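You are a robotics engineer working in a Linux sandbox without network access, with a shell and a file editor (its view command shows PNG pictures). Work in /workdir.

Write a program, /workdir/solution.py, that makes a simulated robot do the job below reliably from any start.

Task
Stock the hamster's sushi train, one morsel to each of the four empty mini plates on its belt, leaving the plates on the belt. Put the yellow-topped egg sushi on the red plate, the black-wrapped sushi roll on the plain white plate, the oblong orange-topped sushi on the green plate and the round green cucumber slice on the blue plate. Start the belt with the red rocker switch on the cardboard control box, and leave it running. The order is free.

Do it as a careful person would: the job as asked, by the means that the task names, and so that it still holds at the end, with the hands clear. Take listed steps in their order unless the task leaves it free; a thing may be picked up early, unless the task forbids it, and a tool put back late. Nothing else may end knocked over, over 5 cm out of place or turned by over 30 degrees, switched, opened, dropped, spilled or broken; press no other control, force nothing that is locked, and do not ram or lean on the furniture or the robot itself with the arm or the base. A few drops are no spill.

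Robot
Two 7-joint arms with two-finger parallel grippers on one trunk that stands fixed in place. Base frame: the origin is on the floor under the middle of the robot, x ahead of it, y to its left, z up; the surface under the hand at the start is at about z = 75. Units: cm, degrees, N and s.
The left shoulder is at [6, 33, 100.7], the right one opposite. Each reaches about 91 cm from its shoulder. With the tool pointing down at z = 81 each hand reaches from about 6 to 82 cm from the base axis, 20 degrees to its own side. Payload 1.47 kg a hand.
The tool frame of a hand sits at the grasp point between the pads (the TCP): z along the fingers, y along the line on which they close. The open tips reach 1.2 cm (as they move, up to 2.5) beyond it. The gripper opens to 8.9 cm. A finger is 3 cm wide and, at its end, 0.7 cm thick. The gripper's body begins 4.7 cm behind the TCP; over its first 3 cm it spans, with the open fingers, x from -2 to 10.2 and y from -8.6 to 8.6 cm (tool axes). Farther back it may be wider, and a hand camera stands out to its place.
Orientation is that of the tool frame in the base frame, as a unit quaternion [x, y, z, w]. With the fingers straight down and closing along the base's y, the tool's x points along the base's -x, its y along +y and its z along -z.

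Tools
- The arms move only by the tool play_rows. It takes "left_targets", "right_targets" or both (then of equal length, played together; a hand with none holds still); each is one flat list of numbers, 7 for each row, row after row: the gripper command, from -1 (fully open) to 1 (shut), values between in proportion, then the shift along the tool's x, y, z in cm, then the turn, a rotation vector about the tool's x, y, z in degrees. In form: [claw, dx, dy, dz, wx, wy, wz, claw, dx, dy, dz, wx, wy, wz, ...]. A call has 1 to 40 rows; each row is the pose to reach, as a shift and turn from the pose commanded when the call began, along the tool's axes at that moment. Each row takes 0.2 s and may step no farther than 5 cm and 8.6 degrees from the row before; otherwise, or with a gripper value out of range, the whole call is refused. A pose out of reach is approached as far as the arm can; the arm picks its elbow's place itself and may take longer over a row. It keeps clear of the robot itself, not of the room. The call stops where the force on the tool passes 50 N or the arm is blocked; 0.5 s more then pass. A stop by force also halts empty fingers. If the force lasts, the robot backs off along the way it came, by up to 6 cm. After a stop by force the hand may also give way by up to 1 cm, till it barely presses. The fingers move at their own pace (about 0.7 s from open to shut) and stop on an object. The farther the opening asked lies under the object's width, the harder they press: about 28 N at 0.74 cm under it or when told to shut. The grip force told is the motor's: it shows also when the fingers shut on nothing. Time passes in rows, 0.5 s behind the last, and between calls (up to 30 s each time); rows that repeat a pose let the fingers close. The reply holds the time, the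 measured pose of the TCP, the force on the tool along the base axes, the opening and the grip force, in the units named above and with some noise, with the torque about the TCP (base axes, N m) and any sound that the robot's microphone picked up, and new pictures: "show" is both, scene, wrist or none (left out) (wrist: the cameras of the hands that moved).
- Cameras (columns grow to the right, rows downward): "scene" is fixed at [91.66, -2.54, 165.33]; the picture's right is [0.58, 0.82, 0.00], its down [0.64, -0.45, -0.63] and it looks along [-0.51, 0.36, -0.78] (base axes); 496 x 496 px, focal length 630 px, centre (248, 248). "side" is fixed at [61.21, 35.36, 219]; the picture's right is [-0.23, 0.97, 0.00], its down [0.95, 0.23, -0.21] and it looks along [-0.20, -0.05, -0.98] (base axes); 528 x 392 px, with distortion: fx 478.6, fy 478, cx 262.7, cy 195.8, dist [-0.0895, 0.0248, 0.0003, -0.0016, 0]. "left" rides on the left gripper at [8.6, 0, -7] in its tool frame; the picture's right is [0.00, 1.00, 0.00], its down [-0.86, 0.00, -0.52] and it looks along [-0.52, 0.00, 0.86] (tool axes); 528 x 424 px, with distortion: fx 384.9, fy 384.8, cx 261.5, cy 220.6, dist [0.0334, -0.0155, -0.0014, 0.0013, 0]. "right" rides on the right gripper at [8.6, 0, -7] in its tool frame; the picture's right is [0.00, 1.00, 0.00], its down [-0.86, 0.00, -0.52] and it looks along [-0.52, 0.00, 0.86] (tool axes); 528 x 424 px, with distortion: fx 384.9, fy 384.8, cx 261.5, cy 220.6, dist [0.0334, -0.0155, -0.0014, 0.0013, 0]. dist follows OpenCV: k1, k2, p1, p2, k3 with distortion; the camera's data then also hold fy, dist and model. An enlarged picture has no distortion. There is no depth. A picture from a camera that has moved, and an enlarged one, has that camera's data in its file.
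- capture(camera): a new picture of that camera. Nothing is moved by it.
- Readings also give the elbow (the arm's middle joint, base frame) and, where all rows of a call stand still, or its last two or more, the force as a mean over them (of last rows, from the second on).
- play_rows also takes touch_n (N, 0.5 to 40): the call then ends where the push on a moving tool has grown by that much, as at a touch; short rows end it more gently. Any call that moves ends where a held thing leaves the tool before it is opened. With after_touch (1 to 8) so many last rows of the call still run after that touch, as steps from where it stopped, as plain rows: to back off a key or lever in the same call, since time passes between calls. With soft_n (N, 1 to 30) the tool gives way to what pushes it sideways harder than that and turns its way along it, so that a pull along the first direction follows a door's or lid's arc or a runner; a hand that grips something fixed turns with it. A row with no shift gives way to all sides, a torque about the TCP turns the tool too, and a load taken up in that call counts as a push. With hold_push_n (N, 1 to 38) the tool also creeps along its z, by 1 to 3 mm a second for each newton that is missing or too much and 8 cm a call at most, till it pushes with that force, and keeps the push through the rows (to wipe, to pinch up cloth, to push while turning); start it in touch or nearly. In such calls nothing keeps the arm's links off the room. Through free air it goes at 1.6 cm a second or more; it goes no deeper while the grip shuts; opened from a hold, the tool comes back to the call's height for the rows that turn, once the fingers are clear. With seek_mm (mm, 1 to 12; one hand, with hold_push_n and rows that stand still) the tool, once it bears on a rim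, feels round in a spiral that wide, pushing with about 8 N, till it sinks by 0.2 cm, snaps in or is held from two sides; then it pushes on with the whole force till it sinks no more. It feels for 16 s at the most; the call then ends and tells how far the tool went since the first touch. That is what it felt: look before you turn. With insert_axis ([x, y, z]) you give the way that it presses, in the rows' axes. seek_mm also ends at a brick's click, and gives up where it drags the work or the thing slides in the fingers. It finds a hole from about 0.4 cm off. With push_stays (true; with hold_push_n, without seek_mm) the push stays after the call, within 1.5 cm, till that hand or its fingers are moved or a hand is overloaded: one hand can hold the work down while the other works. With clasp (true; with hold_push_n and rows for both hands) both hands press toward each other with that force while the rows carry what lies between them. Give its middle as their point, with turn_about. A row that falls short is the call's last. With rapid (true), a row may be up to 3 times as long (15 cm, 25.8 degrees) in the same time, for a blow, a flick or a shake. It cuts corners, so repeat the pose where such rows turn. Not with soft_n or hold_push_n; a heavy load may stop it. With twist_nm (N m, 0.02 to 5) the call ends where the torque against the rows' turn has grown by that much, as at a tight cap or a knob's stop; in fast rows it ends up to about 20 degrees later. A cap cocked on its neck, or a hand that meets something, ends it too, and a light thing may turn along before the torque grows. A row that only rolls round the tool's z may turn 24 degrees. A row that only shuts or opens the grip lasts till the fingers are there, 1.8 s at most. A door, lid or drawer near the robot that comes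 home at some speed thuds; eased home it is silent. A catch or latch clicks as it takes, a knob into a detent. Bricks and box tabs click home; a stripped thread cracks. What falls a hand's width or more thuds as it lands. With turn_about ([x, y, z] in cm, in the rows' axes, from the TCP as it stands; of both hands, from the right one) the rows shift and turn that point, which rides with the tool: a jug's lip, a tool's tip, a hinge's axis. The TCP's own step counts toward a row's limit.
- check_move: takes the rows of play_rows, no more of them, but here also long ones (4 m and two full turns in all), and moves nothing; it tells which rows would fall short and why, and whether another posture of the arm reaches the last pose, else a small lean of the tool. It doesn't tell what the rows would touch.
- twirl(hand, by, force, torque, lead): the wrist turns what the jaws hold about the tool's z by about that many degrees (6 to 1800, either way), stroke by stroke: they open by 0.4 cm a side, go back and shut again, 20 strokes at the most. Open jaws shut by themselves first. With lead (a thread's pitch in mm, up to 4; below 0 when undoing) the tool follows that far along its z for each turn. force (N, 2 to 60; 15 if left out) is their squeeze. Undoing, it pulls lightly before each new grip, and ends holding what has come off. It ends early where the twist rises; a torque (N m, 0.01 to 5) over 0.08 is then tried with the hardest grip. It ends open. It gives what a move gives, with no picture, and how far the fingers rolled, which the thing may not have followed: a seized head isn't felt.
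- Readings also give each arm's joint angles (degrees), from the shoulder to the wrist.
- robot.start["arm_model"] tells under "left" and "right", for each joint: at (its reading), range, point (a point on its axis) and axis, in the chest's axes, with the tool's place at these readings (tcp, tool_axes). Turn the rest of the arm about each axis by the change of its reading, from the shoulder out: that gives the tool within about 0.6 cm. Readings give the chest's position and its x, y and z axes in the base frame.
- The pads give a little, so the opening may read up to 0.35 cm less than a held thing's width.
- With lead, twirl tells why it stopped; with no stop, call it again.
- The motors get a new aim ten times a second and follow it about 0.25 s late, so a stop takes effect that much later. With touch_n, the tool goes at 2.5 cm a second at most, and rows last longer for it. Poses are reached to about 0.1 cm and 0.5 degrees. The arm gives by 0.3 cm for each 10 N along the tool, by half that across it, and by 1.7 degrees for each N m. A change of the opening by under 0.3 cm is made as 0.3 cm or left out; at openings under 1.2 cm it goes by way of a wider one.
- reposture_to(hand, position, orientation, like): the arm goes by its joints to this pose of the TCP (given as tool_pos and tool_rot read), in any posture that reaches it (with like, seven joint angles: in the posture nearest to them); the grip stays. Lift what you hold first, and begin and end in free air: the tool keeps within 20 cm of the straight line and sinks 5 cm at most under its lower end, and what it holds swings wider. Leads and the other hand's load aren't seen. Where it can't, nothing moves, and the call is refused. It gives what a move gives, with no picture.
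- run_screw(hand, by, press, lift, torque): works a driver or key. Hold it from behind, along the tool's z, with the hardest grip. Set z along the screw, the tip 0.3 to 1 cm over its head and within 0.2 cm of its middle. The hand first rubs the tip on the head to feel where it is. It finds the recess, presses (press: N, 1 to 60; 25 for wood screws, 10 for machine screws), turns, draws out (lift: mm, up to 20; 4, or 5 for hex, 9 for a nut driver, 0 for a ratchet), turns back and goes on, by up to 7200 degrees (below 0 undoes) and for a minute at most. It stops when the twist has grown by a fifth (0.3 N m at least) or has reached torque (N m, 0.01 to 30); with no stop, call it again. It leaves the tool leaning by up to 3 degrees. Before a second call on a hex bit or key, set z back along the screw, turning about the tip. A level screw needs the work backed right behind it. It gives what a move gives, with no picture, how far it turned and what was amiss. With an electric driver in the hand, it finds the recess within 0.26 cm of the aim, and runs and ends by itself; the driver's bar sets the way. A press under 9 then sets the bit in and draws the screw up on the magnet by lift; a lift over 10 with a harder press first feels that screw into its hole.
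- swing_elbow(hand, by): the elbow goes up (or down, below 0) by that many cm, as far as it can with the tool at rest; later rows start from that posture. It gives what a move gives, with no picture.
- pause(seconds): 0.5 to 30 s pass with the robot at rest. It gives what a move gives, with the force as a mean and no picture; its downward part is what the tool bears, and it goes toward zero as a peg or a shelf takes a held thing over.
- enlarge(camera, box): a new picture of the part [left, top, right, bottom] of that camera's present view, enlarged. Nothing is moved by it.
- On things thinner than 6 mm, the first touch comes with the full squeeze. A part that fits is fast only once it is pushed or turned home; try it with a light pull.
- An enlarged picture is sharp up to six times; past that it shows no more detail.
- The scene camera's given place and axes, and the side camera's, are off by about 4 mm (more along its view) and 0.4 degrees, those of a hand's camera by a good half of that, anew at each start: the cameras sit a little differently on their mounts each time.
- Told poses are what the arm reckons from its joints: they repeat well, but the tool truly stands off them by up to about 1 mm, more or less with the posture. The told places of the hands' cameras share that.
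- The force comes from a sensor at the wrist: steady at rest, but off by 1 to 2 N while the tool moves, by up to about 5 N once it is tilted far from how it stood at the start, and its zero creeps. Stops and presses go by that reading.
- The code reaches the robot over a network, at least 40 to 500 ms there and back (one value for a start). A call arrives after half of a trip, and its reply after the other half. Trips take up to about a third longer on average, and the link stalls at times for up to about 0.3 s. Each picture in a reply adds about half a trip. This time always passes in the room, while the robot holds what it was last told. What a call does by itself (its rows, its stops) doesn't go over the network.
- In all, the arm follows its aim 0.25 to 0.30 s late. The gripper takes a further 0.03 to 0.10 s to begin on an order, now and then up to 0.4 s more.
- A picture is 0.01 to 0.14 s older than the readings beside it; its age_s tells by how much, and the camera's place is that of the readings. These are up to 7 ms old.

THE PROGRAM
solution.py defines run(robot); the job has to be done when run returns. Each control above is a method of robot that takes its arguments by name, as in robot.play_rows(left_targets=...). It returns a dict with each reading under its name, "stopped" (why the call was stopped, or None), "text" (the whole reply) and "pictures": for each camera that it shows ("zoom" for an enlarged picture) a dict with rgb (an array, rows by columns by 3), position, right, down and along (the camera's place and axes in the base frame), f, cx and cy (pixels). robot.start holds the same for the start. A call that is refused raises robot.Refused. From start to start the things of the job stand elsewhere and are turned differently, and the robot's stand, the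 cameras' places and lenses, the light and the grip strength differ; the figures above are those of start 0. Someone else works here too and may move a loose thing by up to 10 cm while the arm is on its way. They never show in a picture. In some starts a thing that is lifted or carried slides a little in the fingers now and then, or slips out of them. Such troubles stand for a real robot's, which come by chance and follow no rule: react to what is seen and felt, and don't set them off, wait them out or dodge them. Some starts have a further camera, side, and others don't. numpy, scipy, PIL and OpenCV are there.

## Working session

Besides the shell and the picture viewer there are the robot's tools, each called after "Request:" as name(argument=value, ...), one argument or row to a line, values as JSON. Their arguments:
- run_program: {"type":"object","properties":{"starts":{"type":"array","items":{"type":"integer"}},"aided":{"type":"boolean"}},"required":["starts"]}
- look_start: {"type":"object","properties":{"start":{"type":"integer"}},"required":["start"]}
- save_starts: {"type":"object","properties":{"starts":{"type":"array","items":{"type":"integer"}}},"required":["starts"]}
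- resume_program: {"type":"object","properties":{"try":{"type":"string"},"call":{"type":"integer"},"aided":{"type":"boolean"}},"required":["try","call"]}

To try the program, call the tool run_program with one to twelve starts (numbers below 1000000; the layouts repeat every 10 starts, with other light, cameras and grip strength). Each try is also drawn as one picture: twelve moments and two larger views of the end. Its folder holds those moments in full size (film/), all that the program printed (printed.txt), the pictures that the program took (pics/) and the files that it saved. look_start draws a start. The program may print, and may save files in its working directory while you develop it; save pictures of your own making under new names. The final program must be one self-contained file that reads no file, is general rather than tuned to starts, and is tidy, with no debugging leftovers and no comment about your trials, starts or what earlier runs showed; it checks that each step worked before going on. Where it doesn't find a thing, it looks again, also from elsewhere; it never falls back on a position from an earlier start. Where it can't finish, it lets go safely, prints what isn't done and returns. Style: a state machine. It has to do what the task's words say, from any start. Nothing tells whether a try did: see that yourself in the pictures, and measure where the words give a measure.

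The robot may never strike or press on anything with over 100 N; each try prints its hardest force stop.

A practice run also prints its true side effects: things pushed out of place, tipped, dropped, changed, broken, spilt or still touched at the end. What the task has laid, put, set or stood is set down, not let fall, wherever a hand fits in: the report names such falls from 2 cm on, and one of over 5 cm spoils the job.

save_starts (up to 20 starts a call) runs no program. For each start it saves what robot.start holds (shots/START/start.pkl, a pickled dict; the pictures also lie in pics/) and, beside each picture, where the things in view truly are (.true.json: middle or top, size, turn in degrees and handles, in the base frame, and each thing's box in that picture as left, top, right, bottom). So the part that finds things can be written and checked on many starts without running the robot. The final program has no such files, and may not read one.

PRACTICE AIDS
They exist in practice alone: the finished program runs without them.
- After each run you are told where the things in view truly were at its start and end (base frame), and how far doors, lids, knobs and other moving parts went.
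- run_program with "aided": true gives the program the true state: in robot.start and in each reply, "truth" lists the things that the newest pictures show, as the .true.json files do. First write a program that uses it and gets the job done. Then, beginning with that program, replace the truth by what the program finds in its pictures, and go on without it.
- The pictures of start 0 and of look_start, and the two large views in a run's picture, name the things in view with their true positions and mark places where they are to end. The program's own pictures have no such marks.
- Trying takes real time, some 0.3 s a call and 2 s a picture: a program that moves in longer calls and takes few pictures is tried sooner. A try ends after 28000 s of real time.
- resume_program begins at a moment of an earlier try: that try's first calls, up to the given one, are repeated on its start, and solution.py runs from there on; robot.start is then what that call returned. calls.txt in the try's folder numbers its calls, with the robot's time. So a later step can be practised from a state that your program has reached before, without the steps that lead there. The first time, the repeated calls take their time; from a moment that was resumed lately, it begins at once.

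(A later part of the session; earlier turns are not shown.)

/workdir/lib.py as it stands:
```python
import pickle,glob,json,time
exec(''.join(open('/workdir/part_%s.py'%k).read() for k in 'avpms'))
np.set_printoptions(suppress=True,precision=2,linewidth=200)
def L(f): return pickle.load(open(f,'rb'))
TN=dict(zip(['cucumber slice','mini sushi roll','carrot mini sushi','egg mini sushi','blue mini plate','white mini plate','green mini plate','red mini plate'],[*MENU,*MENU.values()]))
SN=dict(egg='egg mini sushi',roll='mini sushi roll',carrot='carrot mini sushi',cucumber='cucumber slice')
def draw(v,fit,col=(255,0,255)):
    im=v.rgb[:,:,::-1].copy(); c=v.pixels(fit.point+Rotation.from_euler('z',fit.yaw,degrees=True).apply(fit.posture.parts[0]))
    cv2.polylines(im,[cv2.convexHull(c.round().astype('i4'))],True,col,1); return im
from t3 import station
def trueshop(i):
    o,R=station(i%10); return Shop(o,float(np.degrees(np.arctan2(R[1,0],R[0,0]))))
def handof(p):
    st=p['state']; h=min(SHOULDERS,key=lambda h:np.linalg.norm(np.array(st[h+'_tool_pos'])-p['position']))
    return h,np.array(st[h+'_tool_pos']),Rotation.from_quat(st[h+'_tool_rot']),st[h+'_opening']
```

```bash
cd /workdir && cat part_a.py; cat t27.py; cat t11.py; cat part_g.py
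```

```text
"""Stock the four mini plates of the hamster's sushi train, then start its belt.

Lengths are in cm, angles in degrees. A hand's pose is [x, y, z, facing, lean, side]:
the TCP, the bearing of the tool's x (the camera's side), the swing of the fingers
from straight down toward that bearing, and their swing across it.
"""
import contextlib
import enum
import itertools
import math
from collections import Counter
from dataclasses import dataclass
from functools import cached_property

import cv2
import numpy as np
from scipy import ndimage, optimize
from scipy.spatial.transform import Rotation

# --------------------------------------------------------------------------- the robot

SHOULDERS = {"left": np.array([6.0, 33.0, 100.7]), "right": np.array([6.0, -33.0, 100.7])}
OUTWARD = {"left": 1, "right": -1}
UPPER_ARM, FOREARM, FOREARM_KINK = 29.77, 35.12, 12.7
WRIST_OFFSET, WRIST_TO_TCP = 7.6, 24.7
FULL_OPENING = 8.9
TIP = 2.5
FINGER_HALF_WIDTH, FINGER_THICKNESS, FINGER_LINK = 1.5, 0.72, 5.5
CAMERA_IN_TOOL = np.array([8.6, 0.0, -7.0])
UP = np.array([0.0, 0.0, 1.0])


def wrap(angle, period=360.0):
    return (angle + period / 2) % period - period / 2


def unit(vectors):
    return vectors / np.maximum(np.linalg.norm(vectors, axis=-1, keepdims=True), 1e-9)


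def level_distance(points, others):
    return np.linalg.norm(np.asarray(points)[..., :2] - np.asarray(others)[..., :2], axis=-1)


def bearing(vector):
    return np.degrees(np.arctan2(vector[..., 1], vector[..., 0]))


def heading_vector(angle):
    return np.stack([np.cos(np.radians(angle)), np.sin(np.radians(angle))], axis=-1)


def tool_axes(angles):
    """Rotation matrices of the tool for [facing, lean, side]."""
    euler = np.asarray(angles, float) * [1, -1, 1] + [0, 0, 180]
    return Rotation.from_euler("ZYX", euler, degrees=True).as_matrix()


def poses_at(point, angles, in_tool):
    """The poses with these angles that bring a point of the tool to a point in the room."""
    angles = np.asarray(angles, float)
    offset = np.einsum("...ij,...j->...i", tool_axes(angles), np.asarray(in_tool, float))
    return np.concatenate([point - offset, angles], axis=-1)


def shifted(poses, shift):
    moved = np.array(poses, float)
    moved[..., :3] += shift
    return moved


def backed_off(poses, distance):
    return shifted(poses, -distance * tool_axes(poses[..., 3:])[..., 2])


def azimuth(hand, point):
    """The bearing of a point or pose from this hand's shoulder."""
    return bearing(np.asarray(point)[..., :3] - SHOULDERS[hand])


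def joint_room(hand, poses):
    """Per pose, with the elbow up: 1 well inside the arm's range, below 0 outside it."""
    poses = np.atleast_2d(poses)
    axes = tool_axes(poses[:, 3:])
    along = axes[..., 2]
    flange = poses[:, :3] - WRIST_TO_TCP * along - SHOULDERS[hand]
    forearm = unit(flange * [1, 1, 0])
    for _ in range(6):
        across = unit(forearm - np.sum(forearm * along, 1, keepdims=True) * along)
        wrist = flange - WRIST_OFFSET * across
        span = np.linalg.norm(wrist, axis=1)
        at_wrist = (span ** 2 + FOREARM ** 2 - UPPER_ARM ** 2) / (2 * span * FOREARM)
        pitch = np.arcsin(wrist[:, 2] / span) - np.arccos(np.clip(at_wrist, -1, 1))
        pitch = pitch[:, None] - np.radians(FOREARM_KINK)
        forearm = unit(wrist * [1, 1, 0]) * np.cos(pitch) + UP * np.sin(pitch)
    bend = np.degrees(np.arccos(np.clip(np.sum(forearm * along, 1), -1, 1)))
    roll = np.degrees(np.arctan2(np.sum(np.cross(axes[..., 0], across) * along, 1),
                                 np.sum(axes[..., 0] * across, 1)))
    turned = poses[:, 3] - bearing(flange)
    roll = turned + wrap(roll - turned)
    other, arm = np.array([0, -2 * SHOULDERS[hand][1]]), (flange - 6 * along)[:, :2]
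    nearest = arm * np.clip(arm @ other / np.sum(arm * arm, 1), 0, 1)[:, None]
    rooms = [(UPPER_ARM + FOREARM - 0.5 - span) / 1.5, (span - 17) / 6,
             (level_distance(wrist, [0, 0]) - 6) / 8, (level_distance(nearest, other) - 21) / 8,
             (bend - 12) / 20, (160 - bend) / 20, (162 - np.abs(roll)) / 30]
    return np.minimum(np.min(rooms, axis=0), 1)


def hand_spheres(opening):
    """The hand as balls [x, y, z, radius] in the tool frame."""
    pad = opening / 2
    half = [(x, pad + 0.36, z, 0.4) for x in (-1.15, -0.4, 0.4, 1.15) for z in (2.1, 1.4)]
    half += [(x, pad + 0.9, z, 1.0) for x in (-0.7, 0.7) for z in (0.3, -1.0)]
    half += [(0, pad + 1.4, -2.5, 1.4), (0, pad + 3.0, -3.9, 1.4), (0, pad + 4.6, -4.9, 1.2),
             (0, pad + 3.8, -7.0, 1.4), (0, 1.0, -6.5, 2.5), (0, 3.0, -6.8, 2.5),
             (0, 2.4, -9.5, 3.3), (0, 1.0, -13.0, 4.0),
             (-4.5, 1.3, -8.8, 2.0), (-4.5, 1.3, -10.8, 2.0)]
    mirrored = [(x, -y, z, r) for x, y, z, r in half]
    middle = [(0, 0, -18, 4.4), (0, 0, -24, 6.0), (9.0, 0, -7.9, 2.3), (6.0, 0, -10.3, 1.2)]
    return np.array(half + mirrored + middle)


# ---------------------------------------------------------------- the cardboard restaurant
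# Its frame: the origin is on the table under the middle of the belt, u points away from
# the open front, v along the belt to the left. Heights are above the table.

TABLE_Z = 75.0
TABLE_FRONT, FLOOR_FRONT, RIGHT_WALL, LEFT_WALL = -47.5, -19.5, -25.2, 40.0
FLOOR_HEIGHT, BELT_HEIGHT, PLATE_FLOOR, PLATE_RIM = 0.4, 5.6, 5.75, 6.0
BELT_RADIUS, BELT_HALF_STRAIGHT, BELT_HALF_WIDTH, COUNTER_RADIUS = 5.3, 7.7, 1.7, 8.2
SWITCH_AT, SWITCH_HEIGHT = np.array([-13.8, -28.2]), 4.95

# Solid from the table up: [u from, u to, v from, v to, rounding, height].
FIXTURES = np.array([
    [-19.6, 38.0, -25.5, -24.9, 0.0, 17.4],     # right wall
    [-19.6, 38.0, 39.5, 40.5, 0.0, 17.4],       # left wall
    [22.0, 38.0, -25.0, 40.0, 0.0, 18.0],       # back of the shop
    [-18.0, -18.0, -22.9, -22.9, 1.5, 16.8],    # lanterns
    [-18.0, -18.0, 37.7, 37.7, 1.5, 16.8],
    [-19.5, 22.0, -25.0, 40.0, 0.0, FLOOR_HEIGHT],
    [0.0, 0.0, -BELT_HALF_STRAIGHT, BELT_HALF_STRAIGHT, COUNTER_RADIUS, BELT_HEIGHT],
    [0.1, 0.3, -8.5, 8.5, 0.4, 14.2],           # sign
    [-0.6, 0.0, -6.0, 5.8, 1.3, 8.0],           # ornaments under it
    [5.7, 5.7, -14.1, -14.1, 1.3, 7.0],         # plant
    [-0.3, -0.3, -22.0, -17.0, 1.2, 3.6],       # motor
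    [-11.4, -11.4, 5.4, 5.4, 2.2, 3.8],         # stools and crate
    [12.0, 12.0, -4.5, -4.5, 1.8, 3.8],
    [-9.6, -9.6, -2.0, -2.0, 1.8, 2.1],
    [-18.8, -8.8, 21.7, 36.7, 0.0, 2.2],        # tray
    [-20.1, -8.2, -45.2, -25.5, 0.0, 4.2],      # control box, its back and its other controls
    [-8.5, -8.0, -45.2, -25.5, 0.0, 8.1],
    [-13.8, -13.8, -33.7, -33.7, 1.2, 6.1],
    [-14.7, -13.8, -39.0, -39.0, 0.6, 7.3],
    [-15.4, -12.2, -44.0, -42.0, 0.0, 5.4],
    [-20.2, -9.0, -68.0, -48.0, 0.0, 3.3],      # things beside the restaurant
    [-1.0, 36.0, -60.0, -29.0, 0.0, 16.0],
    [-6.0, 36.0, -90.0, -62.0, 0.0, 27.0],
    [-20.0, 30.0, 41.0, 65.0, 0.0, 4.0],
    [-20.0, 30.0, 65.0, 110.0, 0.0, 12.0],
])


@dataclass
class Shop:
    """Where the restaurant stands, and what keeps the hand away in and around it."""
    origin: np.ndarray
    heading: float
    table_z: float = TABLE_Z

    def turn(self):
        (cos, sin) = heading_vector(self.heading)
        return np.array([[cos, -sin, 0], [sin, cos, 0], [0, 0, 1]])

    def to_shop(self, points):
        return (np.asarray(points, float) - [*self.origin, self.table_z]) @ self.turn()

    def to_room(self, points):
        return np.asarray(points, float) @ self.turn().T + [*self.origin, self.table_z]

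    def belt_line(self):
        """Evenly spaced points round the belt, at the height of its plates' floors."""
        points = belt_points(np.linspace(0, BELT_LENGTH, 250, endpoint=False))
        return self.to_room(np.column_stack([points, np.full(len(points), PLATE_FLOOR)]))

    def disc(self, top, radius):
        """An obstacle round a point in the room that reaches up to it."""
        u, v, height = self.to_shop(top)
        return [u, u, v, v, radius, height]

    def obstacles(self, loose=(), above=-1.0):
        columns = [self.disc(shoulder + 6 * UP, 8.0) for shoulder in SHOULDERS.values()]
        every = np.vstack([FIXTURES, *columns, *loose])
        return every[every[:, 5] > above]

    def gaps(self, points, obstacles):
        """Level distance and height from each obstacle's top to each point."""
        local = self.to_shop(points)[..., None, :].astype(np.float32)
        boxes = obstacles.astype(np.float32)
        du = np.maximum(np.maximum(boxes[:, 0] - local[..., 0], local[..., 0] - boxes[:, 1]), 0)
        dv = np.maximum(np.maximum(boxes[:, 2] - local[..., 1], local[..., 1] - boxes[:, 3]), 0)
        return np.maximum(np.hypot(du, dv) - boxes[:, 4], 0), local[..., 2] - boxes[:, 5]

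    def hand_gaps(self, poses, opening, obstacles):
        poses, balls = np.atleast_2d(poses), hand_spheres(opening)
        centres = poses[:, None, :3] + balls[:, :3] @ tool_axes(poses[:, 3:]).transpose(0, 2, 1)
        return *self.gaps(centres, obstacles), balls[:, 3, None]

    def clearance(self, poses, opening, obstacles):
        """Per pose, the hand's least distance from the obstacles."""
        level, height, radii = self.hand_gaps(poses, opening, obstacles)
        return (np.hypot(level, np.maximum(height, 0)) - radii).min(axis=(1, 2))

    def lift_needed(self, poses, opening, obstacles, margin):
        """Per pose, how far the hand must rise to pass the obstacles with this margin."""
        level, height, radii = self.hand_gaps(poses, opening, obstacles)
        chord = (radii + margin) ** 2 - level ** 2
        return np.where(chord > 0, np.sqrt(np.abs(chord)) - height, -99).max(axis=(1, 2))

    def in_sight(self, eyes, targets, radius, obstacles):
        """Per eye, whether a disc of this radius round its target is in plain view."""
        rims = np.atleast_2d(targets)[:, None] + radius * np.array([[1, 0, 0], [-1, 0, 0], [0, 1, 0], [0, -1, 0]])
        share = np.linspace(0, 1, 40)[:, None, None] ** 2
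        lines = rims[:, None] + share * (np.atleast_2d(eyes)[:, None, None] - rims[:, None])
        tall = obstacles[obstacles[:, 5] > rims[..., 2].min() - self.table_z + 0.5]
        level, height = self.gaps(lines, tall)
        return ~((level < 0.15) & (height < 0.15)).any(axis=(1, 2, 3))


def belt_offset(local):
    """Distance of points in the shop's frame from the line that the belt runs round."""
    return np.hypot(local[..., 0], np.maximum(np.abs(local[..., 1]) - BELT_HALF_STRAIGHT, 0))


BELT_LENGTH = 4 * BELT_HALF_STRAIGHT + 2 * math.pi * BELT_RADIUS


def belt_points(travel, offset=BELT_RADIUS):
    """[u, v] at these distances along the belt, from the right end of its front run."""
    half, along = np.divmod(np.asarray(travel, float) % BELT_LENGTH, BELT_LENGTH / 2)
    straight = np.minimum(along, 2 * BELT_HALF_STRAIGHT)
    angle = (along - straight) / BELT_RADIUS
    points = np.stack([-offset * np.cos(angle),
                       straight - BELT_HALF_STRAIGHT + offset * np.sin(angle)], axis=-1)
    return points * (1 - 2 * half)[..., None]


def support_height(local):
    """Height of the surface at a point in the shop's frame."""
    if belt_offset(local) < COUNTER_RADIUS:
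        return BELT_HEIGHT
    inside = local[0] > FLOOR_FRONT and RIGHT_WALL < local[1] < LEFT_WALL
    return FLOOR_HEIGHT if inside else 0.0


# ------------------------------------------------------------------------------ routes

def sample_line(waypoints, step, turn_step=7.0):
    """Poses through the waypoints, close enough together to be rows."""
    poses = [np.asarray(waypoints[0], float)]
    for start, end in zip(waypoints, waypoints[1:]):
        turn = abs(end[3] - start[3]) + np.linalg.norm(end[4:] - start[4:])
        count = max(np.linalg.norm(end[:3] - start[:3]) / step, turn / turn_step, 1e-3)
        poses += list(np.linspace(start, end, math.ceil(count) + 1)[1:])
    return np.array(poses)


def plan_route(shop, hand, start, goal, opening, obstacles, loaded):
    """Waypoints over and round the obstacles, or None. A load is carried low."""
    margin = 1.3 if loaded else 2.2
    table = [[-200, 200, -200, 200, 0, 0.4]]
    obstacles = np.vstack([obstacles, table])

    def before_shop(pose):
        u, v, height = shop.to_shop(pose[:3])
        return shop.to_room([min(u, FLOOR_FRONT - 11), v, height])

    best, least = None, np.inf
    detours = [[], [before_shop(goal)], [before_shop(start), before_shop(goal)]]
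    lean_timings = (1, 4, 0.25) if abs(goal[4] - start[4]) > 20 else (1,)
    for vias, timing in itertools.product(detours, lean_timings):
        corners = np.array([start[:3], *vias, goal[:3]])
        lengths = np.r_[0, np.cumsum(np.linalg.norm(np.diff(corners[:, :2], axis=0), axis=1) + 1e-3)]
        corners = [np.r_[corner[:2], (start + share * (goal - start))[2:]]
                   for corner, share in zip(corners, lengths / lengths[-1])]
        poses = sample_line(corners, 2.0, 6.0)
        poses[:, 4] = start[4] + np.linspace(0, 1, len(poses)) ** timing * (goal[4] - start[4])
        travel = np.r_[0, np.cumsum(np.linalg.norm(np.diff(poses[:, :2], axis=0), axis=1))]
        if loaded:
            poses[1:-1, 2] = min(start[2], goal[2])
        heights = poses[:, 2] + np.maximum(shop.lift_needed(poses, opening, obstacles, margin), 0)
        heights = ndimage.maximum_filter1d(heights, 3)
        heights = (heights - 1.2 * np.abs(travel[:, None] - travel)).max(axis=1)
        poses[:, 2] = np.minimum(np.maximum.accumulate(heights),
                                 np.maximum.accumulate(heights[::-1])[::-1])
        cost = np.sum(np.diff(travel) * (1 + 0.4 * loaded * (poses[1:, 2] - shop.table_z - TIP)))
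        cost += 2 * poses[:, 2].max() + 5 * (timing != 1)
        room = joint_room(hand, np.vstack([start, goal, poses]))
        if room[2:].min() >= min(0, room[:2].min()) - 0.25 and cost < least:
            best, least = [start, poses[0], *poses, poses[-1], goal], cost
    return best
from t11 import *
import sys
k=mk(5); S=k.shop; m=list(MENU)[3]; k.plates[m]=np.array([86.98,32.21,80.75])
for o,P in zip(list(MENU)[:3],([90.46,37.88],[80.89,34.14],[80.03,38.62])): k.sightings[o].point=np.array([*P,80.75])
k.sightings[m]=Sighting(np.array([59.14,37.1,75]),-2,m.postures[0],1); p=m.postures[0]
for hand in SHOULDERS:
  for lean in LEANS:
    held=held_middle(lean,p); c,pl=best_stance(k,hand,lean,held,1.8,*plate_places(k,m,p))
    if np.isfinite(c):
        c2,pk=best_stance(k,hand,lean,held,2.9,k.obstacles(m,0.3),k.sightings[m].point+0.55*UP,np.array([-2,178]))
        print(hand,lean,round(c,1),pl,joint_room(hand,[pl,backed_off(pl,7)]),c2,pk is not None and plan_route(S,hand,backed_off(pk,3),backed_off(pl,7),1.1,k.obstacles(m),True) is not None)
        print('  lift',S.lift_needed(backed_off(pl,7),1.1,k.obstacles(m),1.3))
from lib import *
def mk(i):
    k=Stock(); k.shop=trueshop(i); T={t['name']:t for t in json.load(open(f'shots/{i}/pics/000_scene.true.json'))['things']}
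    for mn,pn in zip(list(TN)[:4],list(TN)[4:]):
        m=TN[mn]; k.sightings[m]=Sighting(np.array([*T[mn]['centre'][:2],75.]),T[mn]['yaw'] if m.postures[0].period else 0,m.postures[0],1); k.plates[m]=np.array([*T[pn]['centre'][:2],75+PLATE_FLOOR])
    return k
HC=dict(left=0,right=0)
if __name__=='__main__':
  for i in range(10):
    k=mk(i); t0=time.time(); out=[]
    for m in MENU:
        e=best_errand(k,m,'plate',HC)
        out.append('%s %.1f %s%s'%(m.name[:3],e.cost,e.hand[0],np.r_[e.pick[3:5],e.place[3]].round().astype(int)) if e else m.name+' NONE %s'%plate_in_reach(k,m))
        k.sightings[m].point=k.plates[m]
        if e: k.sightings[m].yaw=e.place[3]
    S=k.shop
    print(i,*out,'over',[round(min(best_overlook(S,h,S.to_room([-1,0,BELT_HEIGHT]),d,S.heading+t,sl)[0] for h in SHOULDERS),1) for d,t,sl in BELT_VIEWPOINTS],'press',[round(min(best_press(k,h,S.to_room([*(SWITCH_AT+[e,0]),SWITCH_HEIGHT]))[0] for h in SHOULDERS),1) for e in (1,-1)],'%.1fs'%(time.time()-t0))

# ---- fault injection 2 (practice only)
_J=[]
_init=Job.__init__
def _in(self,robot): _init(self,robot); _J.append(self)
Job.__init__=_in
_be,_pr,_ss=best_errand,plate_in_reach,spot_shop
def _blocked(m): return m.name=='egg sushi' and not _J[0].tries['shunt']
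def best_errand(stock,morsel,purpose,hc): return None if _blocked(morsel) else _be(stock,morsel,purpose,hc)
def plate_in_reach(stock,morsel): return not _blocked(morsel) and _pr(stock,morsel)
def spot_shop(views):
    r=_ss(views); _log('   spot_shop',r); return None if _J[0].tries['shop']==1 else r
_once={'sushi roll'}
_carry=Job.carry
def _c(self):
    s=_carry(self)
    if self.errand.morsel.name in _once:
        _once.clear(); raise Setback('injected')
    return s
Job.carry=_c
```

```bash
cd /workdir && cat part_v.py
```

```text
# ----------------------------------------------------------------------------- pictures

def ramp(values, zero, one):
    return np.clip((values - zero) / (one - zero), 0, 1)


def disc_kernel(diameter):
    return cv2.getStructuringElement(cv2.MORPH_ELLIPSE, (int(diameter) | 1,) * 2)


class View:
    """A picture and its camera."""

    def __init__(self, picture):
        self.rgb = picture["rgb"]
        self.axes = np.array([picture[name] for name in ("right", "down", "along")], float)
        self.eye = np.array(picture["position"], float)
        self.focal = np.array([picture["f"], picture.get("fy", picture["f"])])
        self.middle = np.array([picture["cx"], picture["cy"]])
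        self.distortion = picture.get("dist", np.zeros(5))
        self.size = np.array(self.rgb.shape[1::-1])

    def pixels(self, points):
        """Where points show; those far out of view are put well off the picture."""
        local = (points - self.eye) @ self.axes.T
        x, y = np.moveaxis(local[..., :2] / np.maximum(local[..., 2:], 1e-3), -1, 0)
        k1, k2, p1, p2, k3 = self.distortion
        r2 = np.minimum(x * x + y * y, 1.5)
        radial = 1 + r2 * (k1 + r2 * (k2 + r2 * k3))
        bent = np.stack([x * radial + 2 * p1 * x * y + p2 * (r2 + 2 * x * x),
                         y * radial + 2 * p2 * x * y + p1 * (r2 + 2 * y * y)], axis=-1)
        return np.where(r2[..., None] < 1.5, bent * self.focal + self.middle, -9999.0)

    def shows(self, point):
        pixel = self.pixels(point)
        return bool((pixel > 2).all() and (pixel < self.size - 2).all())

    def scale(self, point):
        """Pixels to a cm at this point."""
        return self.focal[0] / max((point - self.eye) @ self.axes[2], 1.0)

    def slide(self, point, shift):
        """The point at the same height that shows this many pixels farther on."""
        pixel, moved = self.pixels(point) + shift, np.array(point, float)
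        for _ in range(4):
            slope = (self.pixels(moved + 0.01 * np.eye(3)[:2]) - self.pixels(moved)) / 0.01
            moved[:2] += np.linalg.lstsq(slope.T, pixel - self.pixels(moved), rcond=None)[0]
        return moved

    def sample(self, image, points):
        """The image's values at a grid of points; 0 where they are out of view."""
        return cv2.remap(image.astype(np.float32), self.pixels(points).astype(np.float32), None,
                         cv2.INTER_LINEAR)

    @cached_property
    def colours(self):
        """Hue, saturation and brightness, with the picture's own white as white."""
        rgb = cv2.GaussianBlur(self.rgb.astype(np.float32), (0, 0), 0.6) + 1
        value = rgb.max(axis=2)
        brightest = np.percentile(value, 99)
        pale = (rgb.min(axis=2) > 0.76 * value) & (value > 0.55 * brightest)
        white = np.median(rgb[pale], axis=0) if pale.mean() > 0.02 else np.full(3, brightest)
        return cv2.split(cv2.cvtColor((rgb / white).astype(np.float32), cv2.COLOR_RGB2HSV))

    def likeness(self, colour, point):
        """Per pixel, from 0 to 1, how well it fits a colour of the things round this point."""
        hue, saturation, value = self.colours
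        if colour == "black":
            window = np.ones((int(2.2 * self.scale(point)) | 1,) * 2, np.uint8)
            around = cv2.morphologyEx(value, cv2.MORPH_CLOSE, window)
            return np.maximum(ramp(value / around, 0.6, 0.3), ramp(value, 0.12, 0.07))
        if colour == "black edge":
            around = cv2.morphologyEx(value, cv2.MORPH_CLOSE, disc_kernel(0.3 * self.scale(point)))
            dark = np.maximum(ramp(value / around, 0.85, 0.6), self.likeness("black", point))
            return cv2.dilate(dark, disc_kernel(0.1 * self.scale(point)))
        if colour == "rough":
            blurs = [cv2.GaussianBlur(np.log(value + 0.03), (0, 0), size * self.scale(point))
                     for size in (0.035, 0.07)]
            return cv2.morphologyEx(ramp(np.abs(blurs[0] - blurs[1]), 0.012, 0.035), cv2.MORPH_CLOSE,
                                    disc_kernel(1.1 * self.scale(point)))
        if colour == "table":
            return ramp(saturation, 0.3, 0.2) * ramp(value, 0.2, 0.35)
        if colour == "white":
            return ramp(saturation, 0.36, 0.22) * ramp(value, 0.45, 0.75)
        if colour == "china":
            smooth = cv2.morphologyEx(value * ramp(saturation, 0.36, 0.24), cv2.MORPH_OPEN,
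                                      disc_kernel(1.5 * self.scale(point)))
            return ramp(smooth / max(smooth.max(), 0.3), 0.55, 0.85)
        if colour == "yellow":      # shade makes it both deeper and redder
            hue = hue + 12 * (saturation - 0.5)
        low, high, saturated = HUES[colour]
        off_hue = np.abs(wrap(hue - (low + high) / 2)) - (high - low) / 2
        return (ramp(off_hue, 2.5, -1.5) * ramp(saturation, 0.6 * saturated, saturated)
                * ramp(value, 0.04, 0.1))


# Colour: [hue from, hue to, the saturation from which it counts in full].
HUES = {"red": (-25, 13, 0.55), "orange": (9, 29, 0.68), "yellow": (41.5, 64, 0.48),
        "pale green": (62, 150, 0.12), "green": (70, 150, 0.28), "blue": (195, 250, 0.3)}


def outline_kernel(blur, corners, cover=None):
    """Weights that compare the inside of the corners' hull, less the cover's, with its outside."""
    half = int(np.abs(corners).max() + 3 * blur + 1)
    grid = np.mgrid[-half:half + 1, -half:half + 1][::-1].transpose(1, 2, 0).astype(np.float32)

    def depth_in(pixels):
        hull = cv2.convexHull(pixels.astype(np.float32))[:, 0]
        normals = unit((np.roll(hull, -1, axis=0) - hull) @ [[0, -1], [1, 0]]).astype(np.float32)
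        return (np.sum(hull * normals, axis=1) - grid @ normals.T).min(axis=2) / blur

    depth = depth_in(corners) if cover is None else np.minimum(depth_in(corners), -depth_in(cover))
    weights = depth * np.exp(-depth ** 2 / 2)
    inside, outside = np.maximum(weights, 0), np.maximum(-weights, 0)
    return inside / max(inside.sum(), 0.1 * outside.sum()) - outside / outside.sum()


def match_outline(view, image, point, reach, blur, corners, cover=None):
    """Score and pixel shift of the best place near the point for a body with these corners."""
    grain = min(1.0, 2.2 / (blur * view.scale(point)))
    centre = view.pixels(point)
    covered = cover is not None and (cover.mean(axis=0) - corners.mean(axis=0)) @ (view.eye - point) > 0
    outlines = [(view.pixels(point + part) - centre) * grain for part in (corners, cover)[:1 + covered]]
    kernel = outline_kernel(max(blur * view.scale(point) * grain, 0.8), *outlines)
    span = int(reach * view.scale(point) * grain) + 1
    half = span + len(kernel) // 2
    warp = np.column_stack([grain * np.eye(2), half - grain * centre])
    patch = cv2.warpAffine(image.astype(np.float32), warp, (2 * half + 1,) * 2)
    scores = cv2.matchTemplate(patch, kernel.astype(np.float32), cv2.TM_CCORR)
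    scores[disc_kernel(2 * span) == 0] = -1
    best = scores.max()
    peaks, _ = ndimage.label(scores >= best - 0.04)
    peak = (peaks == peaks.flat[scores.argmax()]) * (scores - best + 0.041)
    return float(best), (np.array(ndimage.center_of_mass(peak))[::-1] - span) / grain


# ---------------------------------------------------------------------- morsels and plates

def cylinder(radius, bottom, top):
    rim = radius * heading_vector(np.arange(0, 360, 15))
    return np.array([[x, y, z] for x, y in rim for z in (bottom, top)])


def slab(length, width, bottom, top, rounding=0.25):
    corners = cylinder(rounding, bottom, top)
    return corners + np.sign(corners.round(6)) * [length / 2 - rounding, width / 2 - rounding, 0]


def toppled(parts, tilt, height):
    """The parts of a sushi that has fallen toward +x by this angle, and now stands this high."""
    fall = Rotation.from_euler("y", tilt, degrees=True)
    return [fall.apply(part - 0.55 * UP) + height / 2 * UP for part in parts]


@dataclass(eq=False)
class Posture:
    """One way for a thing to lie: what is looked for, and its size to the fingers."""
    colour: str
    parts: list             # the corners of its coloured part, and of the rest, which may cover it
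    period: int = 0         # turn after which it looks the same; 0 if it is round
    width: float = 0.0
    height: float = 0.0
    upright: bool = True
    wrapped: bool = False   # whether its second part must show a black edge
    sure: float = 0.5       # the score from which a fit counts

    def turned(self, yaw):
        return [Rotation.from_euler("z", yaw, degrees=True).apply(part) for part in self.parts]


@dataclass
class Sighting:
    point: np.ndarray       # under the thing's middle, on what bears it
    yaw: float
    posture: Posture
    score: float


@dataclass(eq=False)
class Thing:
    name: str
    colour: str
    radius: float
    postures: list

    def fit(self, view, near, reach, tipped_too):
        """The thing, if it shows within reach of a point on the surface that bears it."""
        fits = [fit for posture in self.postures if posture.upright or tipped_too
                for fit in fit_posture(view, posture, near, reach) if fit.score > posture.sure]
        if len(fits) < 2:
            return next(iter(fits), None)
        rough = view.likeness("rough", near)

        def merit(fit):
            body = np.vstack(fit.posture.turned(fit.yaw))
            bulk, _ = match_outline(view, rough, fit.point, 0.05, 0.25, body)
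            return fit.score + 0.5 * bulk + 0.14 * fit.posture.upright

        return max(fits, key=merit)


def fit_posture(view, posture, near, reach):
    """The best fit of a posture; for one that has a front and a back, the best either way round."""
    image = cv2.GaussianBlur(view.likeness(posture.colour, near).astype(np.float32), (0, 0),
                             0.03 * view.scale(near))
    size = np.ptp(posture.parts[0], axis=0).max()

    def best_of(yaws, point, reach, blur):
        matches = [match_outline(view, image, point, reach, blur, *posture.turned(yaw)) for yaw in yaws]
        best = int(np.argmax([score for score, _ in matches]))
        return Sighting(view.slide(point, matches[best][1]), yaws[best], posture, matches[best][0])

    first = best_of(range(0, posture.period or 1, 15), near, reach, min(0.2, size / 4))
    guesses = [first]
    if posture.period == 360 and not posture.upright:
        guesses.append(best_of([first.yaw + 180], first.point, 1.5, 0.2))
    turns = np.arange(-10, 11, 2.5) if posture.period else np.zeros(1)
    fits = [best_of(guess.yaw + turns, guess.point, 0.4, 0.08) for guess in guesses]
    if posture.wrapped:
        edged, _ = match_outline(view, view.likeness("black edge", near), fits[0].point, 0.15, 0.06,
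                                 posture.parts[1] * [1.07, 1.07, 1])
        fits[0].score = min(fits[0].score - 0.08, edged + 0.08)
    return fits


def plate(name, colour, radius):
    rim = cylinder(radius, 0.15, PLATE_RIM - PLATE_FLOOR)
    return Thing(name, colour, radius, [Posture(colour, [rim], sure=0.42)])


def nigiri(name, colour, underside):
    parts = [slab(2.08, 1.1, underside, 1.08), slab(1.85, 0.95, 0.05, underside)]
    crosswise = [part[:, [1, 0, 2]] for part in parts]
    return Thing(name, colour, 1.15, [
        Posture(colour, parts, 180, 1.1, 1.1),
        Posture(colour, toppled(crosswise, 81, 1.1), 360, 2.16, 1.1, False),
        Posture(colour, toppled(crosswise, 180, 1.1), 180, 2.16, 1.1, False)])


def maki(name):
    wrapping, rice = cylinder(0.7, 0, 1.1), cylinder(0.68, 1.1, 1.12)
    return Thing(name, "black", 0.7, [
        Posture("green", [cylinder(0.21, 1.08, 1.12), wrapping], 0, 1.4, 1.1, wrapped=True),
        Posture("black", toppled((wrapping, rice), 90, 1.4), 360, 1.4, 1.4, False, sure=0.61)])


def cucumber(name):
    return Thing(name, "pale green", 0.95, [Posture("pale green", [cylinder(0.94, 0, 0.5)], 0, 1.88, 0.5)])


# In the order of serving: what stands least in the fingers' way goes first.
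MENU = {cucumber("cucumber slice"): plate("blue plate", "blue", 1.5),
        maki("sushi roll"): plate("white plate", "china", 1.7),
        nigiri("orange-topped sushi", "orange", 0.8): plate("green plate", "green", 1.5),
        nigiri("egg sushi", "yellow", 0.7): plate("red plate", "red", 1.33)}
ROCKER = np.array([[u, v, z] for u, top in ((-1.4, 0), (1.4, 0.35)) for v in (-0.85, 0.85) for z in (-0.5, top)])
SWITCH = Thing("belt switch", "red", 1.9, [Posture("red", [ROCKER], 360)])


def camera_offset(view, position, rotation, opening):
    """How far [right, down] a hand's camera sits off its told place, by the fingertips; or None."""
    steps = np.arange(-1.3, 1.3, 0.02)
    tip = TIP - FINGER_LINK + math.sqrt(FINGER_LINK ** 2 - (opening / 2 - 0.9) ** 2)
    inward = np.r_[np.ones(20), np.zeros(21)] / 20
    edge = np.r_[-np.ones(4), 0, np.ones(4)] / 4
    offsets = []
    for side in (-1, 1):
        face = level_grid(tip + steps, side * (opening / 2 + FINGER_THICKNESS + steps), FINGER_HALF_WIDTH)
        face = position + face[..., ::-1] @ rotation.as_matrix().T
        light = np.log(view.sample(view.colours[2], face) + 0.05)
        corner = np.minimum(cv2.sepFilter2D(light, -1, inward, edge), cv2.sepFilter2D(light, -1, edge, inward))
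        corner[np.abs(steps) > 0.9] = corner[:, np.abs(steps) > 0.9] = 0
        if corner.max() < 0.35:
            return None
        expected = face[len(steps) // 2, len(steps) // 2]
        seen = face[np.unravel_index(corner.argmax(), corner.shape)]
        offsets.append((view.pixels(expected) - view.pixels(seen)) / view.scale(expected))
    agree = np.abs(offsets[0] - offsets[1]) < [0.5, 0.12]
    return np.mean(offsets, axis=0) if agree.all() else None


# ------------------------------------------------------------------ searching whole pictures

def level_grid(xs, ys, z):
    return np.stack(np.broadcast_arrays(xs[:, None], ys[None, :], z), axis=-1)


def spot_morsel(view, morsel, shop, height):
    """(score, point) of the lone patches of a morsel's colour and size on a level of the shop."""
    grain = 0.2
    local = level_grid(np.arange(TABLE_FRONT - 6, 24, grain), np.arange(-80, 60, grain), height)
    middles = shop.to_room(local) + 0.7 * morsel.postures[0].height * UP
    shown = view.sample(np.ones(view.size[::-1]), middles) > 0.9
    if not shown.any():
        return []
    colour = view.sample(view.likeness(morsel.colour, middles[shown].mean(axis=0)), middles)
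    colour = cv2.morphologyEx(colour, cv2.MORPH_CLOSE, disc_kernel(0.9 / grain))
    not_table = 1 - view.sample(view.likeness("table", None), middles)
    not_table = cv2.blur(not_table * shown * (local[..., 0] > TABLE_FRONT + 1), (27, 27))
    patches, _ = ndimage.label(colour > 0.3)
    found = []
    for label, where in enumerate(ndimage.find_objects(patches), 1):
        index = tuple((part.start + part.stop) // 2 for part in where)
        area = colour[where][patches[where] == label].sum() * grain ** 2
        if (area > 0.3 and max(patches[where].shape) * grain < 4 and local[index][0] > TABLE_FRONT - 1
                and abs(support_height(local[index]) - height) < 0.5
                and shop.in_sight(view.eye, middles[index], 0, FIXTURES)[0]):
            score = min(area / morsel.radius ** 2, 1) * ramp(not_table[index], 0.7, 0.12).clip(0.2)
            score *= 0.5 if local[index][0] > FLOOR_FRONT else 1
            found.append((float(score), shop.to_room([*local[index][:2], support_height(local[index])])))
    return [spot for spot in found if spot[0] > 0.08]


def spot_shop(views):
    """The likeliest place of the restaurant, by the oval of its belt and its red switch; or None."""
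    grain = 0.5
    points = level_grid(np.arange(0, 130, grain), np.arange(-120, 120, grain), TABLE_Z + BELT_HEIGHT)

    def mosaic(colour):
        maps = [view.sample(view.likeness(colour, None), points) for view in views]
        if colour == "white":
            maps = [cv2.morphologyEx(image, cv2.MORPH_TOPHAT, disc_kernel(6 / grain)) for image in maps]
        return np.max(maps, axis=0)

    white = mosaic("white")
    red = cv2.dilate(cv2.blur(mosaic("red"), (3, 3)), disc_kernel(5 / grain))
    around = level_grid(*[np.arange(-18, 18.1, grain)] * 2, TABLE_Z)
    best, shop = 0.2, None
    for heading in range(-177, 181, 3):
        trial = Shop(np.zeros(2), heading)
        across = np.abs(belt_offset(trial.to_shop(around)) - BELT_RADIUS)
        belt, flanks = across < BELT_HALF_WIDTH, np.abs(across - BELT_HALF_WIDTH - 1.1) < 0.9
        scores = cv2.filter2D(white, -1, belt / belt.sum() - flanks / flanks.sum(), borderType=cv2.BORDER_CONSTANT)
        scores *= 1 + ndimage.shift(red, -trial.to_room([*SWITCH_AT, 0])[:2] / grain, order=0)
        scores *= trial.to_shop(points)[..., 0] > -TABLE_FRONT
        if scores.max() > best:
            best = scores.max()
            shop = Shop(points[np.unravel_index(scores.argmax(), scores.shape)][:2], heading)
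    return shop


def fit_shop(view, rough):
    """The restaurant's place by the edges of its belt in a close view from above; or None."""
    middle = rough.to_room([0, 0, BELT_HEIGHT])
    white = cv2.morphologyEx(view.likeness("white", middle), cv2.MORPH_CLOSE,
                             disc_kernel(0.6 * view.scale(middle)))
    travel = np.linspace(0, BELT_LENGTH, 300)
    values = np.array([*rough.origin, rough.heading, rough.table_z])
    for blur in (0.7, 0.2):
        image = cv2.GaussianBlur(white, (0, 0), blur * view.scale(middle))
        lines = np.array([belt_points(travel, BELT_RADIUS + side * (BELT_HALF_WIDTH + beyond * blur))
                          for beyond in (-1.3, 1.3) for side in (-1, 1)])
        lines = np.dstack([lines, np.full(lines.shape[:2], BELT_HEIGHT)])

        def misfit(trial):
            seen = view.sample(image, Shop(trial[:2], *trial[2:]).to_room(lines))
            return seen[2:].mean() - seen[:2].mean()

        simplex = values + np.vstack([np.zeros(4), blur * np.diag([1, 1, 4, 2])])
        result = optimize.minimize(misfit, values, method="Nelder-Mead",
                                   options={"initial_simplex": simplex, "xatol": 0.01})
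        values = result.x
    if -result.fun < 0.3:
        return None
    return Shop(values[:2], values[2], TABLE_Z if abs(values[3] - TABLE_Z) < 0.8 else values[3])


def scan_belt(view, thing, shop):
    """The point of the belt that shows most of a plate's colour."""
    line = shop.belt_line()
    patch = np.vstack([cylinder(share * thing.radius, 0, 0.2) for share in (0.4, 0.8)])
    cover = view.sample(view.likeness(thing.colour, line.mean(axis=0)), line[:, None] + patch).mean(axis=1)
    return line[cover.argmax()]
```

```bash
cd /workdir && cat part_m.py; cat part_d.py; cat part_f.py; cat t26.py; python3 t27.py
```

```text
# ------------------------------------------------------------------------ arms and cameras

class Setback(Exception):
    """A step did not work out; the state machine decides how to go on."""


class NoWay(Setback):
    """A move was not made, as there is no way for it that the arm can follow."""


class Slip(Setback):
    """What a hand held has left its fingers."""


class Arms:
    """The robot's moves, in terms of poses and openings."""

    def __init__(self, robot):
        self.robot = robot
        self.reply = robot.start
        self.asked_opening = {hand: robot.start[f"{hand}_opening"] for hand in SHOULDERS}

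    def reading(self, hand, name):
        return self.reply[f"{hand}_{name}"]

    def frame(self, hand):
        rotation = Rotation.from_quat(self.reading(hand, "tool_rot"))
        return np.array(self.reading(hand, "tool_pos"), float), rotation

    def pose(self, hand):
        """The measured pose, its facing counted the way that the last joint is wound."""
        position, rotation = self.frame(hand)
        facing, pitch, roll = rotation.as_euler("ZYX", degrees=True)
        wound = azimuth(hand, position) + OUTWARD[hand] * self.reading(hand, "joint angles")[6]
        return np.array([*position, wound + wrap(facing - wound), -pitch, wrap(roll - 180)])

    def elbow_twist(self, hand):
        return abs(self.reading(hand, "joint angles")[2])

    def off_by(self, hand, pose):
        """How far the fingertips are from where this pose has them, at the worst."""
        position, rotation = self.frame(hand)
        turn = (rotation.inv() * Rotation.from_matrix(tool_axes(pose[3:]))).magnitude()
        return np.linalg.norm(position - pose[:3]) + 2 * TIP * turn

    def rows(self, hand, poses):
        position, rotation = self.frame(hand)
        poses = np.atleast_2d(poses)
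        shifts = rotation.inv().apply(poses[:, :3] - position)
        turns = (rotation.inv() * Rotation.from_matrix(tool_axes(poses[:, 3:]))).as_rotvec(degrees=True)
        claw = np.clip(1 - 2 * self.asked_opening[hand] / FULL_OPENING, -1, 1)
        return np.column_stack([np.full(len(poses), claw), shifts, turns]).ravel().tolist()

    def play(self, hand, rows, **options):
        self.reply = self.robot.play_rows(**{f"{hand}_targets": rows}, **options)
        if "left the tool" in str(self.reply["stopped"]):
            raise Slip(f"the morsel slipped from the {hand} hand")
        return self.reply["stopped"]

    def in_reach(self, hand, poses):
        verdict = self.robot.check_move(**{f"{hand}_targets": self.rows(hand, poses)})
        return "fall short" not in verdict["text"]

    def move(self, hand, waypoints, step):
        """Go through the waypoints, in stretches that are checked first, with the elbow kept up."""
        ahead = list(waypoints)
        while ahead:
            poses = sample_line([self.pose(hand), *ahead], step)[1:]
            stretch, ahead = poses[:22], list(poses[22:])
            if len(stretch) > 8 and not self.in_reach(hand, stretch):
                raise NoWay(f"the {hand} arm cannot follow its way")
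            stopped = self.play(hand, self.rows(hand, stretch))
            if not stopped and 0.4 < self.off_by(hand, stretch[-1]) < 4.5:
                stopped = self.play(hand, self.rows(hand, sample_line([self.pose(hand), stretch[-1]], step)[1:]))
            if stopped or self.off_by(hand, stretch[-1]) > 1.0:
                raise Setback(f"the {hand} arm did not arrive: {stopped or 'it fell short'}")
            if ahead and 30 < self.elbow_twist(hand) < 100:
                self.reply = self.robot.swing_elbow(hand=hand, by=20)

    def feel(self, hand, goal, force, step):
        """Go straight toward the goal until the push reaches this force; whether it did."""
        poses = sample_line([self.pose(hand), goal], step)[1:]
        return bool(self.play(hand, self.rows(hand, poses[:40]), touch_n=force))

    def swing_to(self, hand, pose):
        """Go by the joints, through free air, and arrive with the elbow up."""
        outward, toward = OUTWARD[hand], azimuth(hand, pose)
        like = [float(-outward * toward), 0, 0, 100, 0, 70, float(outward * (pose[3] - toward))]
        orientation = Rotation.from_matrix(tool_axes(pose[3:])).as_quat().tolist()
        for _ in range(3):
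            with contextlib.suppress(self.robot.Refused):
                self.reply = self.robot.reposture_to(hand=hand, position=pose[:3].tolist(),
                                                     orientation=orientation, like=like)
                break
        if self.off_by(hand, pose) > 1.0:
            raise Setback(f"the {hand} arm found no way through the air")

    def set_opening(self, hand, opening):
        if opening != self.asked_opening[hand]:
            self.asked_opening[hand] = opening
            self.play(hand, self.rows(hand, self.pose(hand))[:1] + [0.0] * 6)

    def pause(self, seconds):
        self.reply = self.robot.pause(seconds=seconds)

    def grip_force(self, hand):
        first = self.reading(hand, "grasp_force")
        self.pause(0.5)
        return (first + self.reading(hand, "grasp_force")) / 2


class Cameras:
    """Takes pictures, and learns from the fingertips in them how the hands' cameras sit."""

    def __init__(self, robot, arms):
        self.robot, self.arms = robot, arms
        self.fixed = [name for name in robot.start["pictures"] if name not in SHOULDERS]
        self.start_frames = {hand: arms.frame(hand) for hand in SHOULDERS}
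        self.offsets = {hand: [] for hand in SHOULDERS}

    def as_view(self, camera, picture):
        view = View(picture)
        if camera in SHOULDERS:
            offset = camera_offset(view, *self.arms.frame(camera), self.arms.reading(camera, "opening"))
            if offset is not None:
                self.offsets[camera].append(offset)
            if self.offsets[camera]:
                view.eye = view.eye + np.median(self.offsets[camera], axis=0) @ view.axes[:2]
        return view

    def aim(self, camera):
        """The camera's present place and lens, without a new picture."""
        view = View(self.robot.start["pictures"][camera])
        if camera in SHOULDERS:
            (position, rotation), (start, start_rotation) = self.arms.frame(camera), self.start_frames[camera]
            turn = rotation * start_rotation.inv()
            view.eye, view.axes = position + turn.apply(view.eye - start), turn.apply(view.axes)
        return view

    def look(self, camera):
        return self.as_view(camera, self.robot.capture(camera=camera)["pictures"][camera])

    def zoom(self, camera, point, radius):
        aim = self.aim(camera)
        centre = np.clip(aim.pixels(point), 0, aim.size)
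        half = np.maximum(radius * aim.scale(point), 24) * aim.size / aim.size[1]
        box = [*np.maximum(centre - half, 0), *np.minimum(centre + half, aim.size)]
        picture = self.robot.enlarge(camera=camera, box=[int(edge) for edge in box])["pictures"]["zoom"]
        return self.as_view(camera, picture)

    def inspect(self, camera, thing, near, reach, tipped_too=False):
        """The thing, if an enlarged picture shows it within reach of this point."""
        if not self.aim(camera).shows(near):
            return None
        return thing.fit(self.zoom(camera, near + 0.4 * UP, reach + 2.5), near, reach, tipped_too)


# ---- development logging (not in the final program)
import pickle as _pk
_LOG=[]; _N=[0]
def _log(*a):
    _LOG.append(' '.join(str(x) for x in a)); open('log.txt','w').write('\n'.join(_LOG)+'\n')
print=_log
np.set_printoptions(suppress=True,precision=2,linewidth=200)
def _wrap_state(name):
    f=getattr(Job,name)
    def g(self):
        r=f(self); e=self.errand
        extra=''
        if name=='plan' and e and r is State.APPROACH: extra=f'{e.morsel.name} {e.hand} pick {e.pick.round()} place {e.place.round()} plate {e.to_plate} cost {e.cost:.1f}'
        if name=='survey_belt': extra=f'{self.stock.shop.origin} {self.stock.shop.heading:.1f}'
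        if name=='carry': extra=f'{self.arms.reading(e.hand,"opening")} {self.arms.reading(e.hand,"grasp_force")} {np.round(self.arms.reading(e.hand,"joint angles"))}'
        _log('%5.0f'%self.arms.reply['clock'],name,'->',r.name,extra); return r
    setattr(Job,name,g)
for _s in State:
    if _s is not State.DONE: _wrap_state(_s.value)
_insp=Cameras.inspect
def _i(self,camera,thing,near,reach,tipped_too=False):
    r=_insp(self,camera,thing,near,reach,tipped_too)
    _log('       #%d'%_N[0],camera,thing.name,'None near %s'%near if r is None else '%.2f%s %s yaw %.0f d %s'%(r.score,'' if r.posture.upright else ' TIPPED',r.point,r.yaw,(r.point-near)[:2])); return r
Cameras.inspect=_i
_av=Cameras.as_view
def _a(self,camera,picture):
    v=_av(self,camera,picture); _N[0]+=1
    p=dict(picture); p['position']=v.eye; p['state']={k:x for k,x in self.arms.reply.items() if k not in('pictures','text','arm_model','truth')}
    _pk.dump(p,open('%03d_%s.pkl'%(_N[0],camera),'wb')); return v
Cameras.as_view=_a
_gf=Arms.grip_force
def _g(self,hand):
    f=_gf(self,hand); _log('       grip %.2f'%self.asked_opening[hand],self.reading(hand,'opening'),'%.2f'%f); return f
Arms.grip_force=_g
_fe=Arms.feel
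def _f(self,hand,goal,force,step):
    r=_fe(self,hand,goal,force,step); _log('       feel',force,r,'above goal %.2f'%(self.pose(hand)[2]-goal[2]),self.reading(hand,'wrist_force')); return r
Arms.feel=_f

# ---- fault injection (practice only)
FAULTS={'sushi roll':('tip',),'orange-topped sushi':('tip',),'egg sushi':('tip',2)}
_TN={'cucumber slice':'cucumber slice','sushi roll':'mini sushi roll','orange-topped sushi':'carrot mini sushi','egg sushi':'egg mini sushi'}
def _truth(job,morsel):
    r=job.arms.robot.capture(camera=job.errand.hand); t=r.get('truth',[]); t=t['things'] if isinstance(t,dict) else t
    r2=job.arms.robot.capture(camera='scene'); t2=r2.get('truth',[]); t2=t2['things'] if isinstance(t2,dict) else t2
    _log('   TRUTH',[{k:v for k,v in x.items() if k not in('box','size','name')} for x in list(t)+list(t2) if x['name']==_TN[morsel.name]][:1])
_carry=Job.carry
def _c(self):
    e=self.errand; f=FAULTS.pop(e.morsel.name) if FAULTS.get(e.morsel.name,'x')[0] in('drop','off') else None
    if f and f[0]=='drop':
        r=e.route(self.stock,self.arms.pose(e.hand),backed_off(e.place,LOOK_BACK))
        self.follow(e.hand,r[:max(3,int(len(r)*f[1]))]); w=self.arms.asked_opening[e.hand]
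        self.arms.set_opening(e.hand,w+0.8); self.arms.pause(1); self.arms.set_opening(e.hand,w)
        _log('   FAULT drop at',self.stock.shop.to_shop(self.arms.pose(e.hand)[:3])); _truth(self,e.morsel)
        if f[2]: raise Slip('injected')
    if f and f[0]=='off':
        s=_carry(self); e.place=shifted(e.place,self.stock.shop.turn()@np.array(f[1],float)); _log('   FAULT off'); return s
    return _carry(self)
Job.carry=_c

_choose=Job.choose_errand
def _ch(self,morsel):
    f=FAULTS.get(morsel.name)
    if f and f[0]=='tip':
        del FAULTS[morsel.name]; seen=self.stock.sightings[morsel]; up=seen.posture
        fake=Posture(up.colour,up.parts,180,2.15 if up.period else up.width,up.height,True,up.wrapped)
        self.stock.sightings[morsel]=Sighting(seen.point,seen.yaw+90,fake,1)
        e=best_errand(self.stock,morsel,'right',self.hand_costs()); self.stock.sightings[morsel]=seen
        _log('   FAULT tip',e is not None)
        if len(f)>1: FAULTS[morsel.name]=('flip',)
        if e: return e
    if f and f[0]=='flip':
        del FAULTS[morsel.name]; seen=self.stock.sightings[morsel]
        self.stock.sightings[morsel]=Sighting(seen.point,seen.yaw+180,seen.posture,1)
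        e=best_errand(self.stock,morsel,'right',self.hand_costs()); self.stock.sightings[morsel]=seen
        _log('   FAULT flip',e is not None)
        if e: return e
    return _choose(self,morsel)
Job.choose_errand=_ch
_cp=Job.check_place
def _k(self):
    _truth(self,self.errand.morsel); return _cp(self)
Job.check_place=_k
from t11 import *
import traceback,sys
rng=np.random.default_rng(int(sys.argv[1])); res=Counter(); worst=0
for it in range(int(sys.argv[2])):
    i=it%10; k=mk(i); S=k.shop; line=S.belt_line(); o=rng.integers(250)
    for j,m in enumerate(MENU):
        k.plates[m]=line[(o+j*25)%250].copy()
    m=list(MENU)[rng.integers(4)]; kind=['table','floor','belt','plate'][rng.integers(4)]
    loc={'table':[rng.uniform(-46,-22),rng.uniform(-48,30),0],'floor':[rng.uniform(-19,-9),rng.uniform(-22,20),0.4],'belt':[*belt_points(rng.uniform(0,BELT_LENGTH),rng.uniform(4,7.5)),5.6],'plate':S.to_shop(k.plates[m]+[0.9,0.3,0])}[kind]
    p=m.postures[rng.integers(len(m.postures))]; k.sightings[m]=Sighting(S.to_room(loc),rng.uniform(0,360) if p.period else 0,p,1); k.handled.add(m)
    t=time.process_time()
    try:
        r=plate_in_reach(k,m); got=None
        for pu in (['plate'] if p.upright else ['right'])+['table']*r:
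            if best_errand(k,m,pu,HC): got=pu; break
        res[kind,p.upright,'reach' if r else 'far',got]+=1
    except Exception: traceback.print_exc(); break
    worst=max(worst,time.process_time()-t)
for kk in sorted(res,key=str): print(kk,res[kk],end='; ')
print(worst)
left 30 5.5 [86.8 32.1 84.  30.  30.   0. ] [0.5 1. ] inf False
  lift [-5.4]
left 35 3.6 [86.7 32.  84.  30.  35.   0. ] [1. 1.] inf False
  lift [-5.1]
left 40 3.2 [86.5 32.  84.  30.  40.   0. ] [1. 1.] inf False
  lift [-2.]
```

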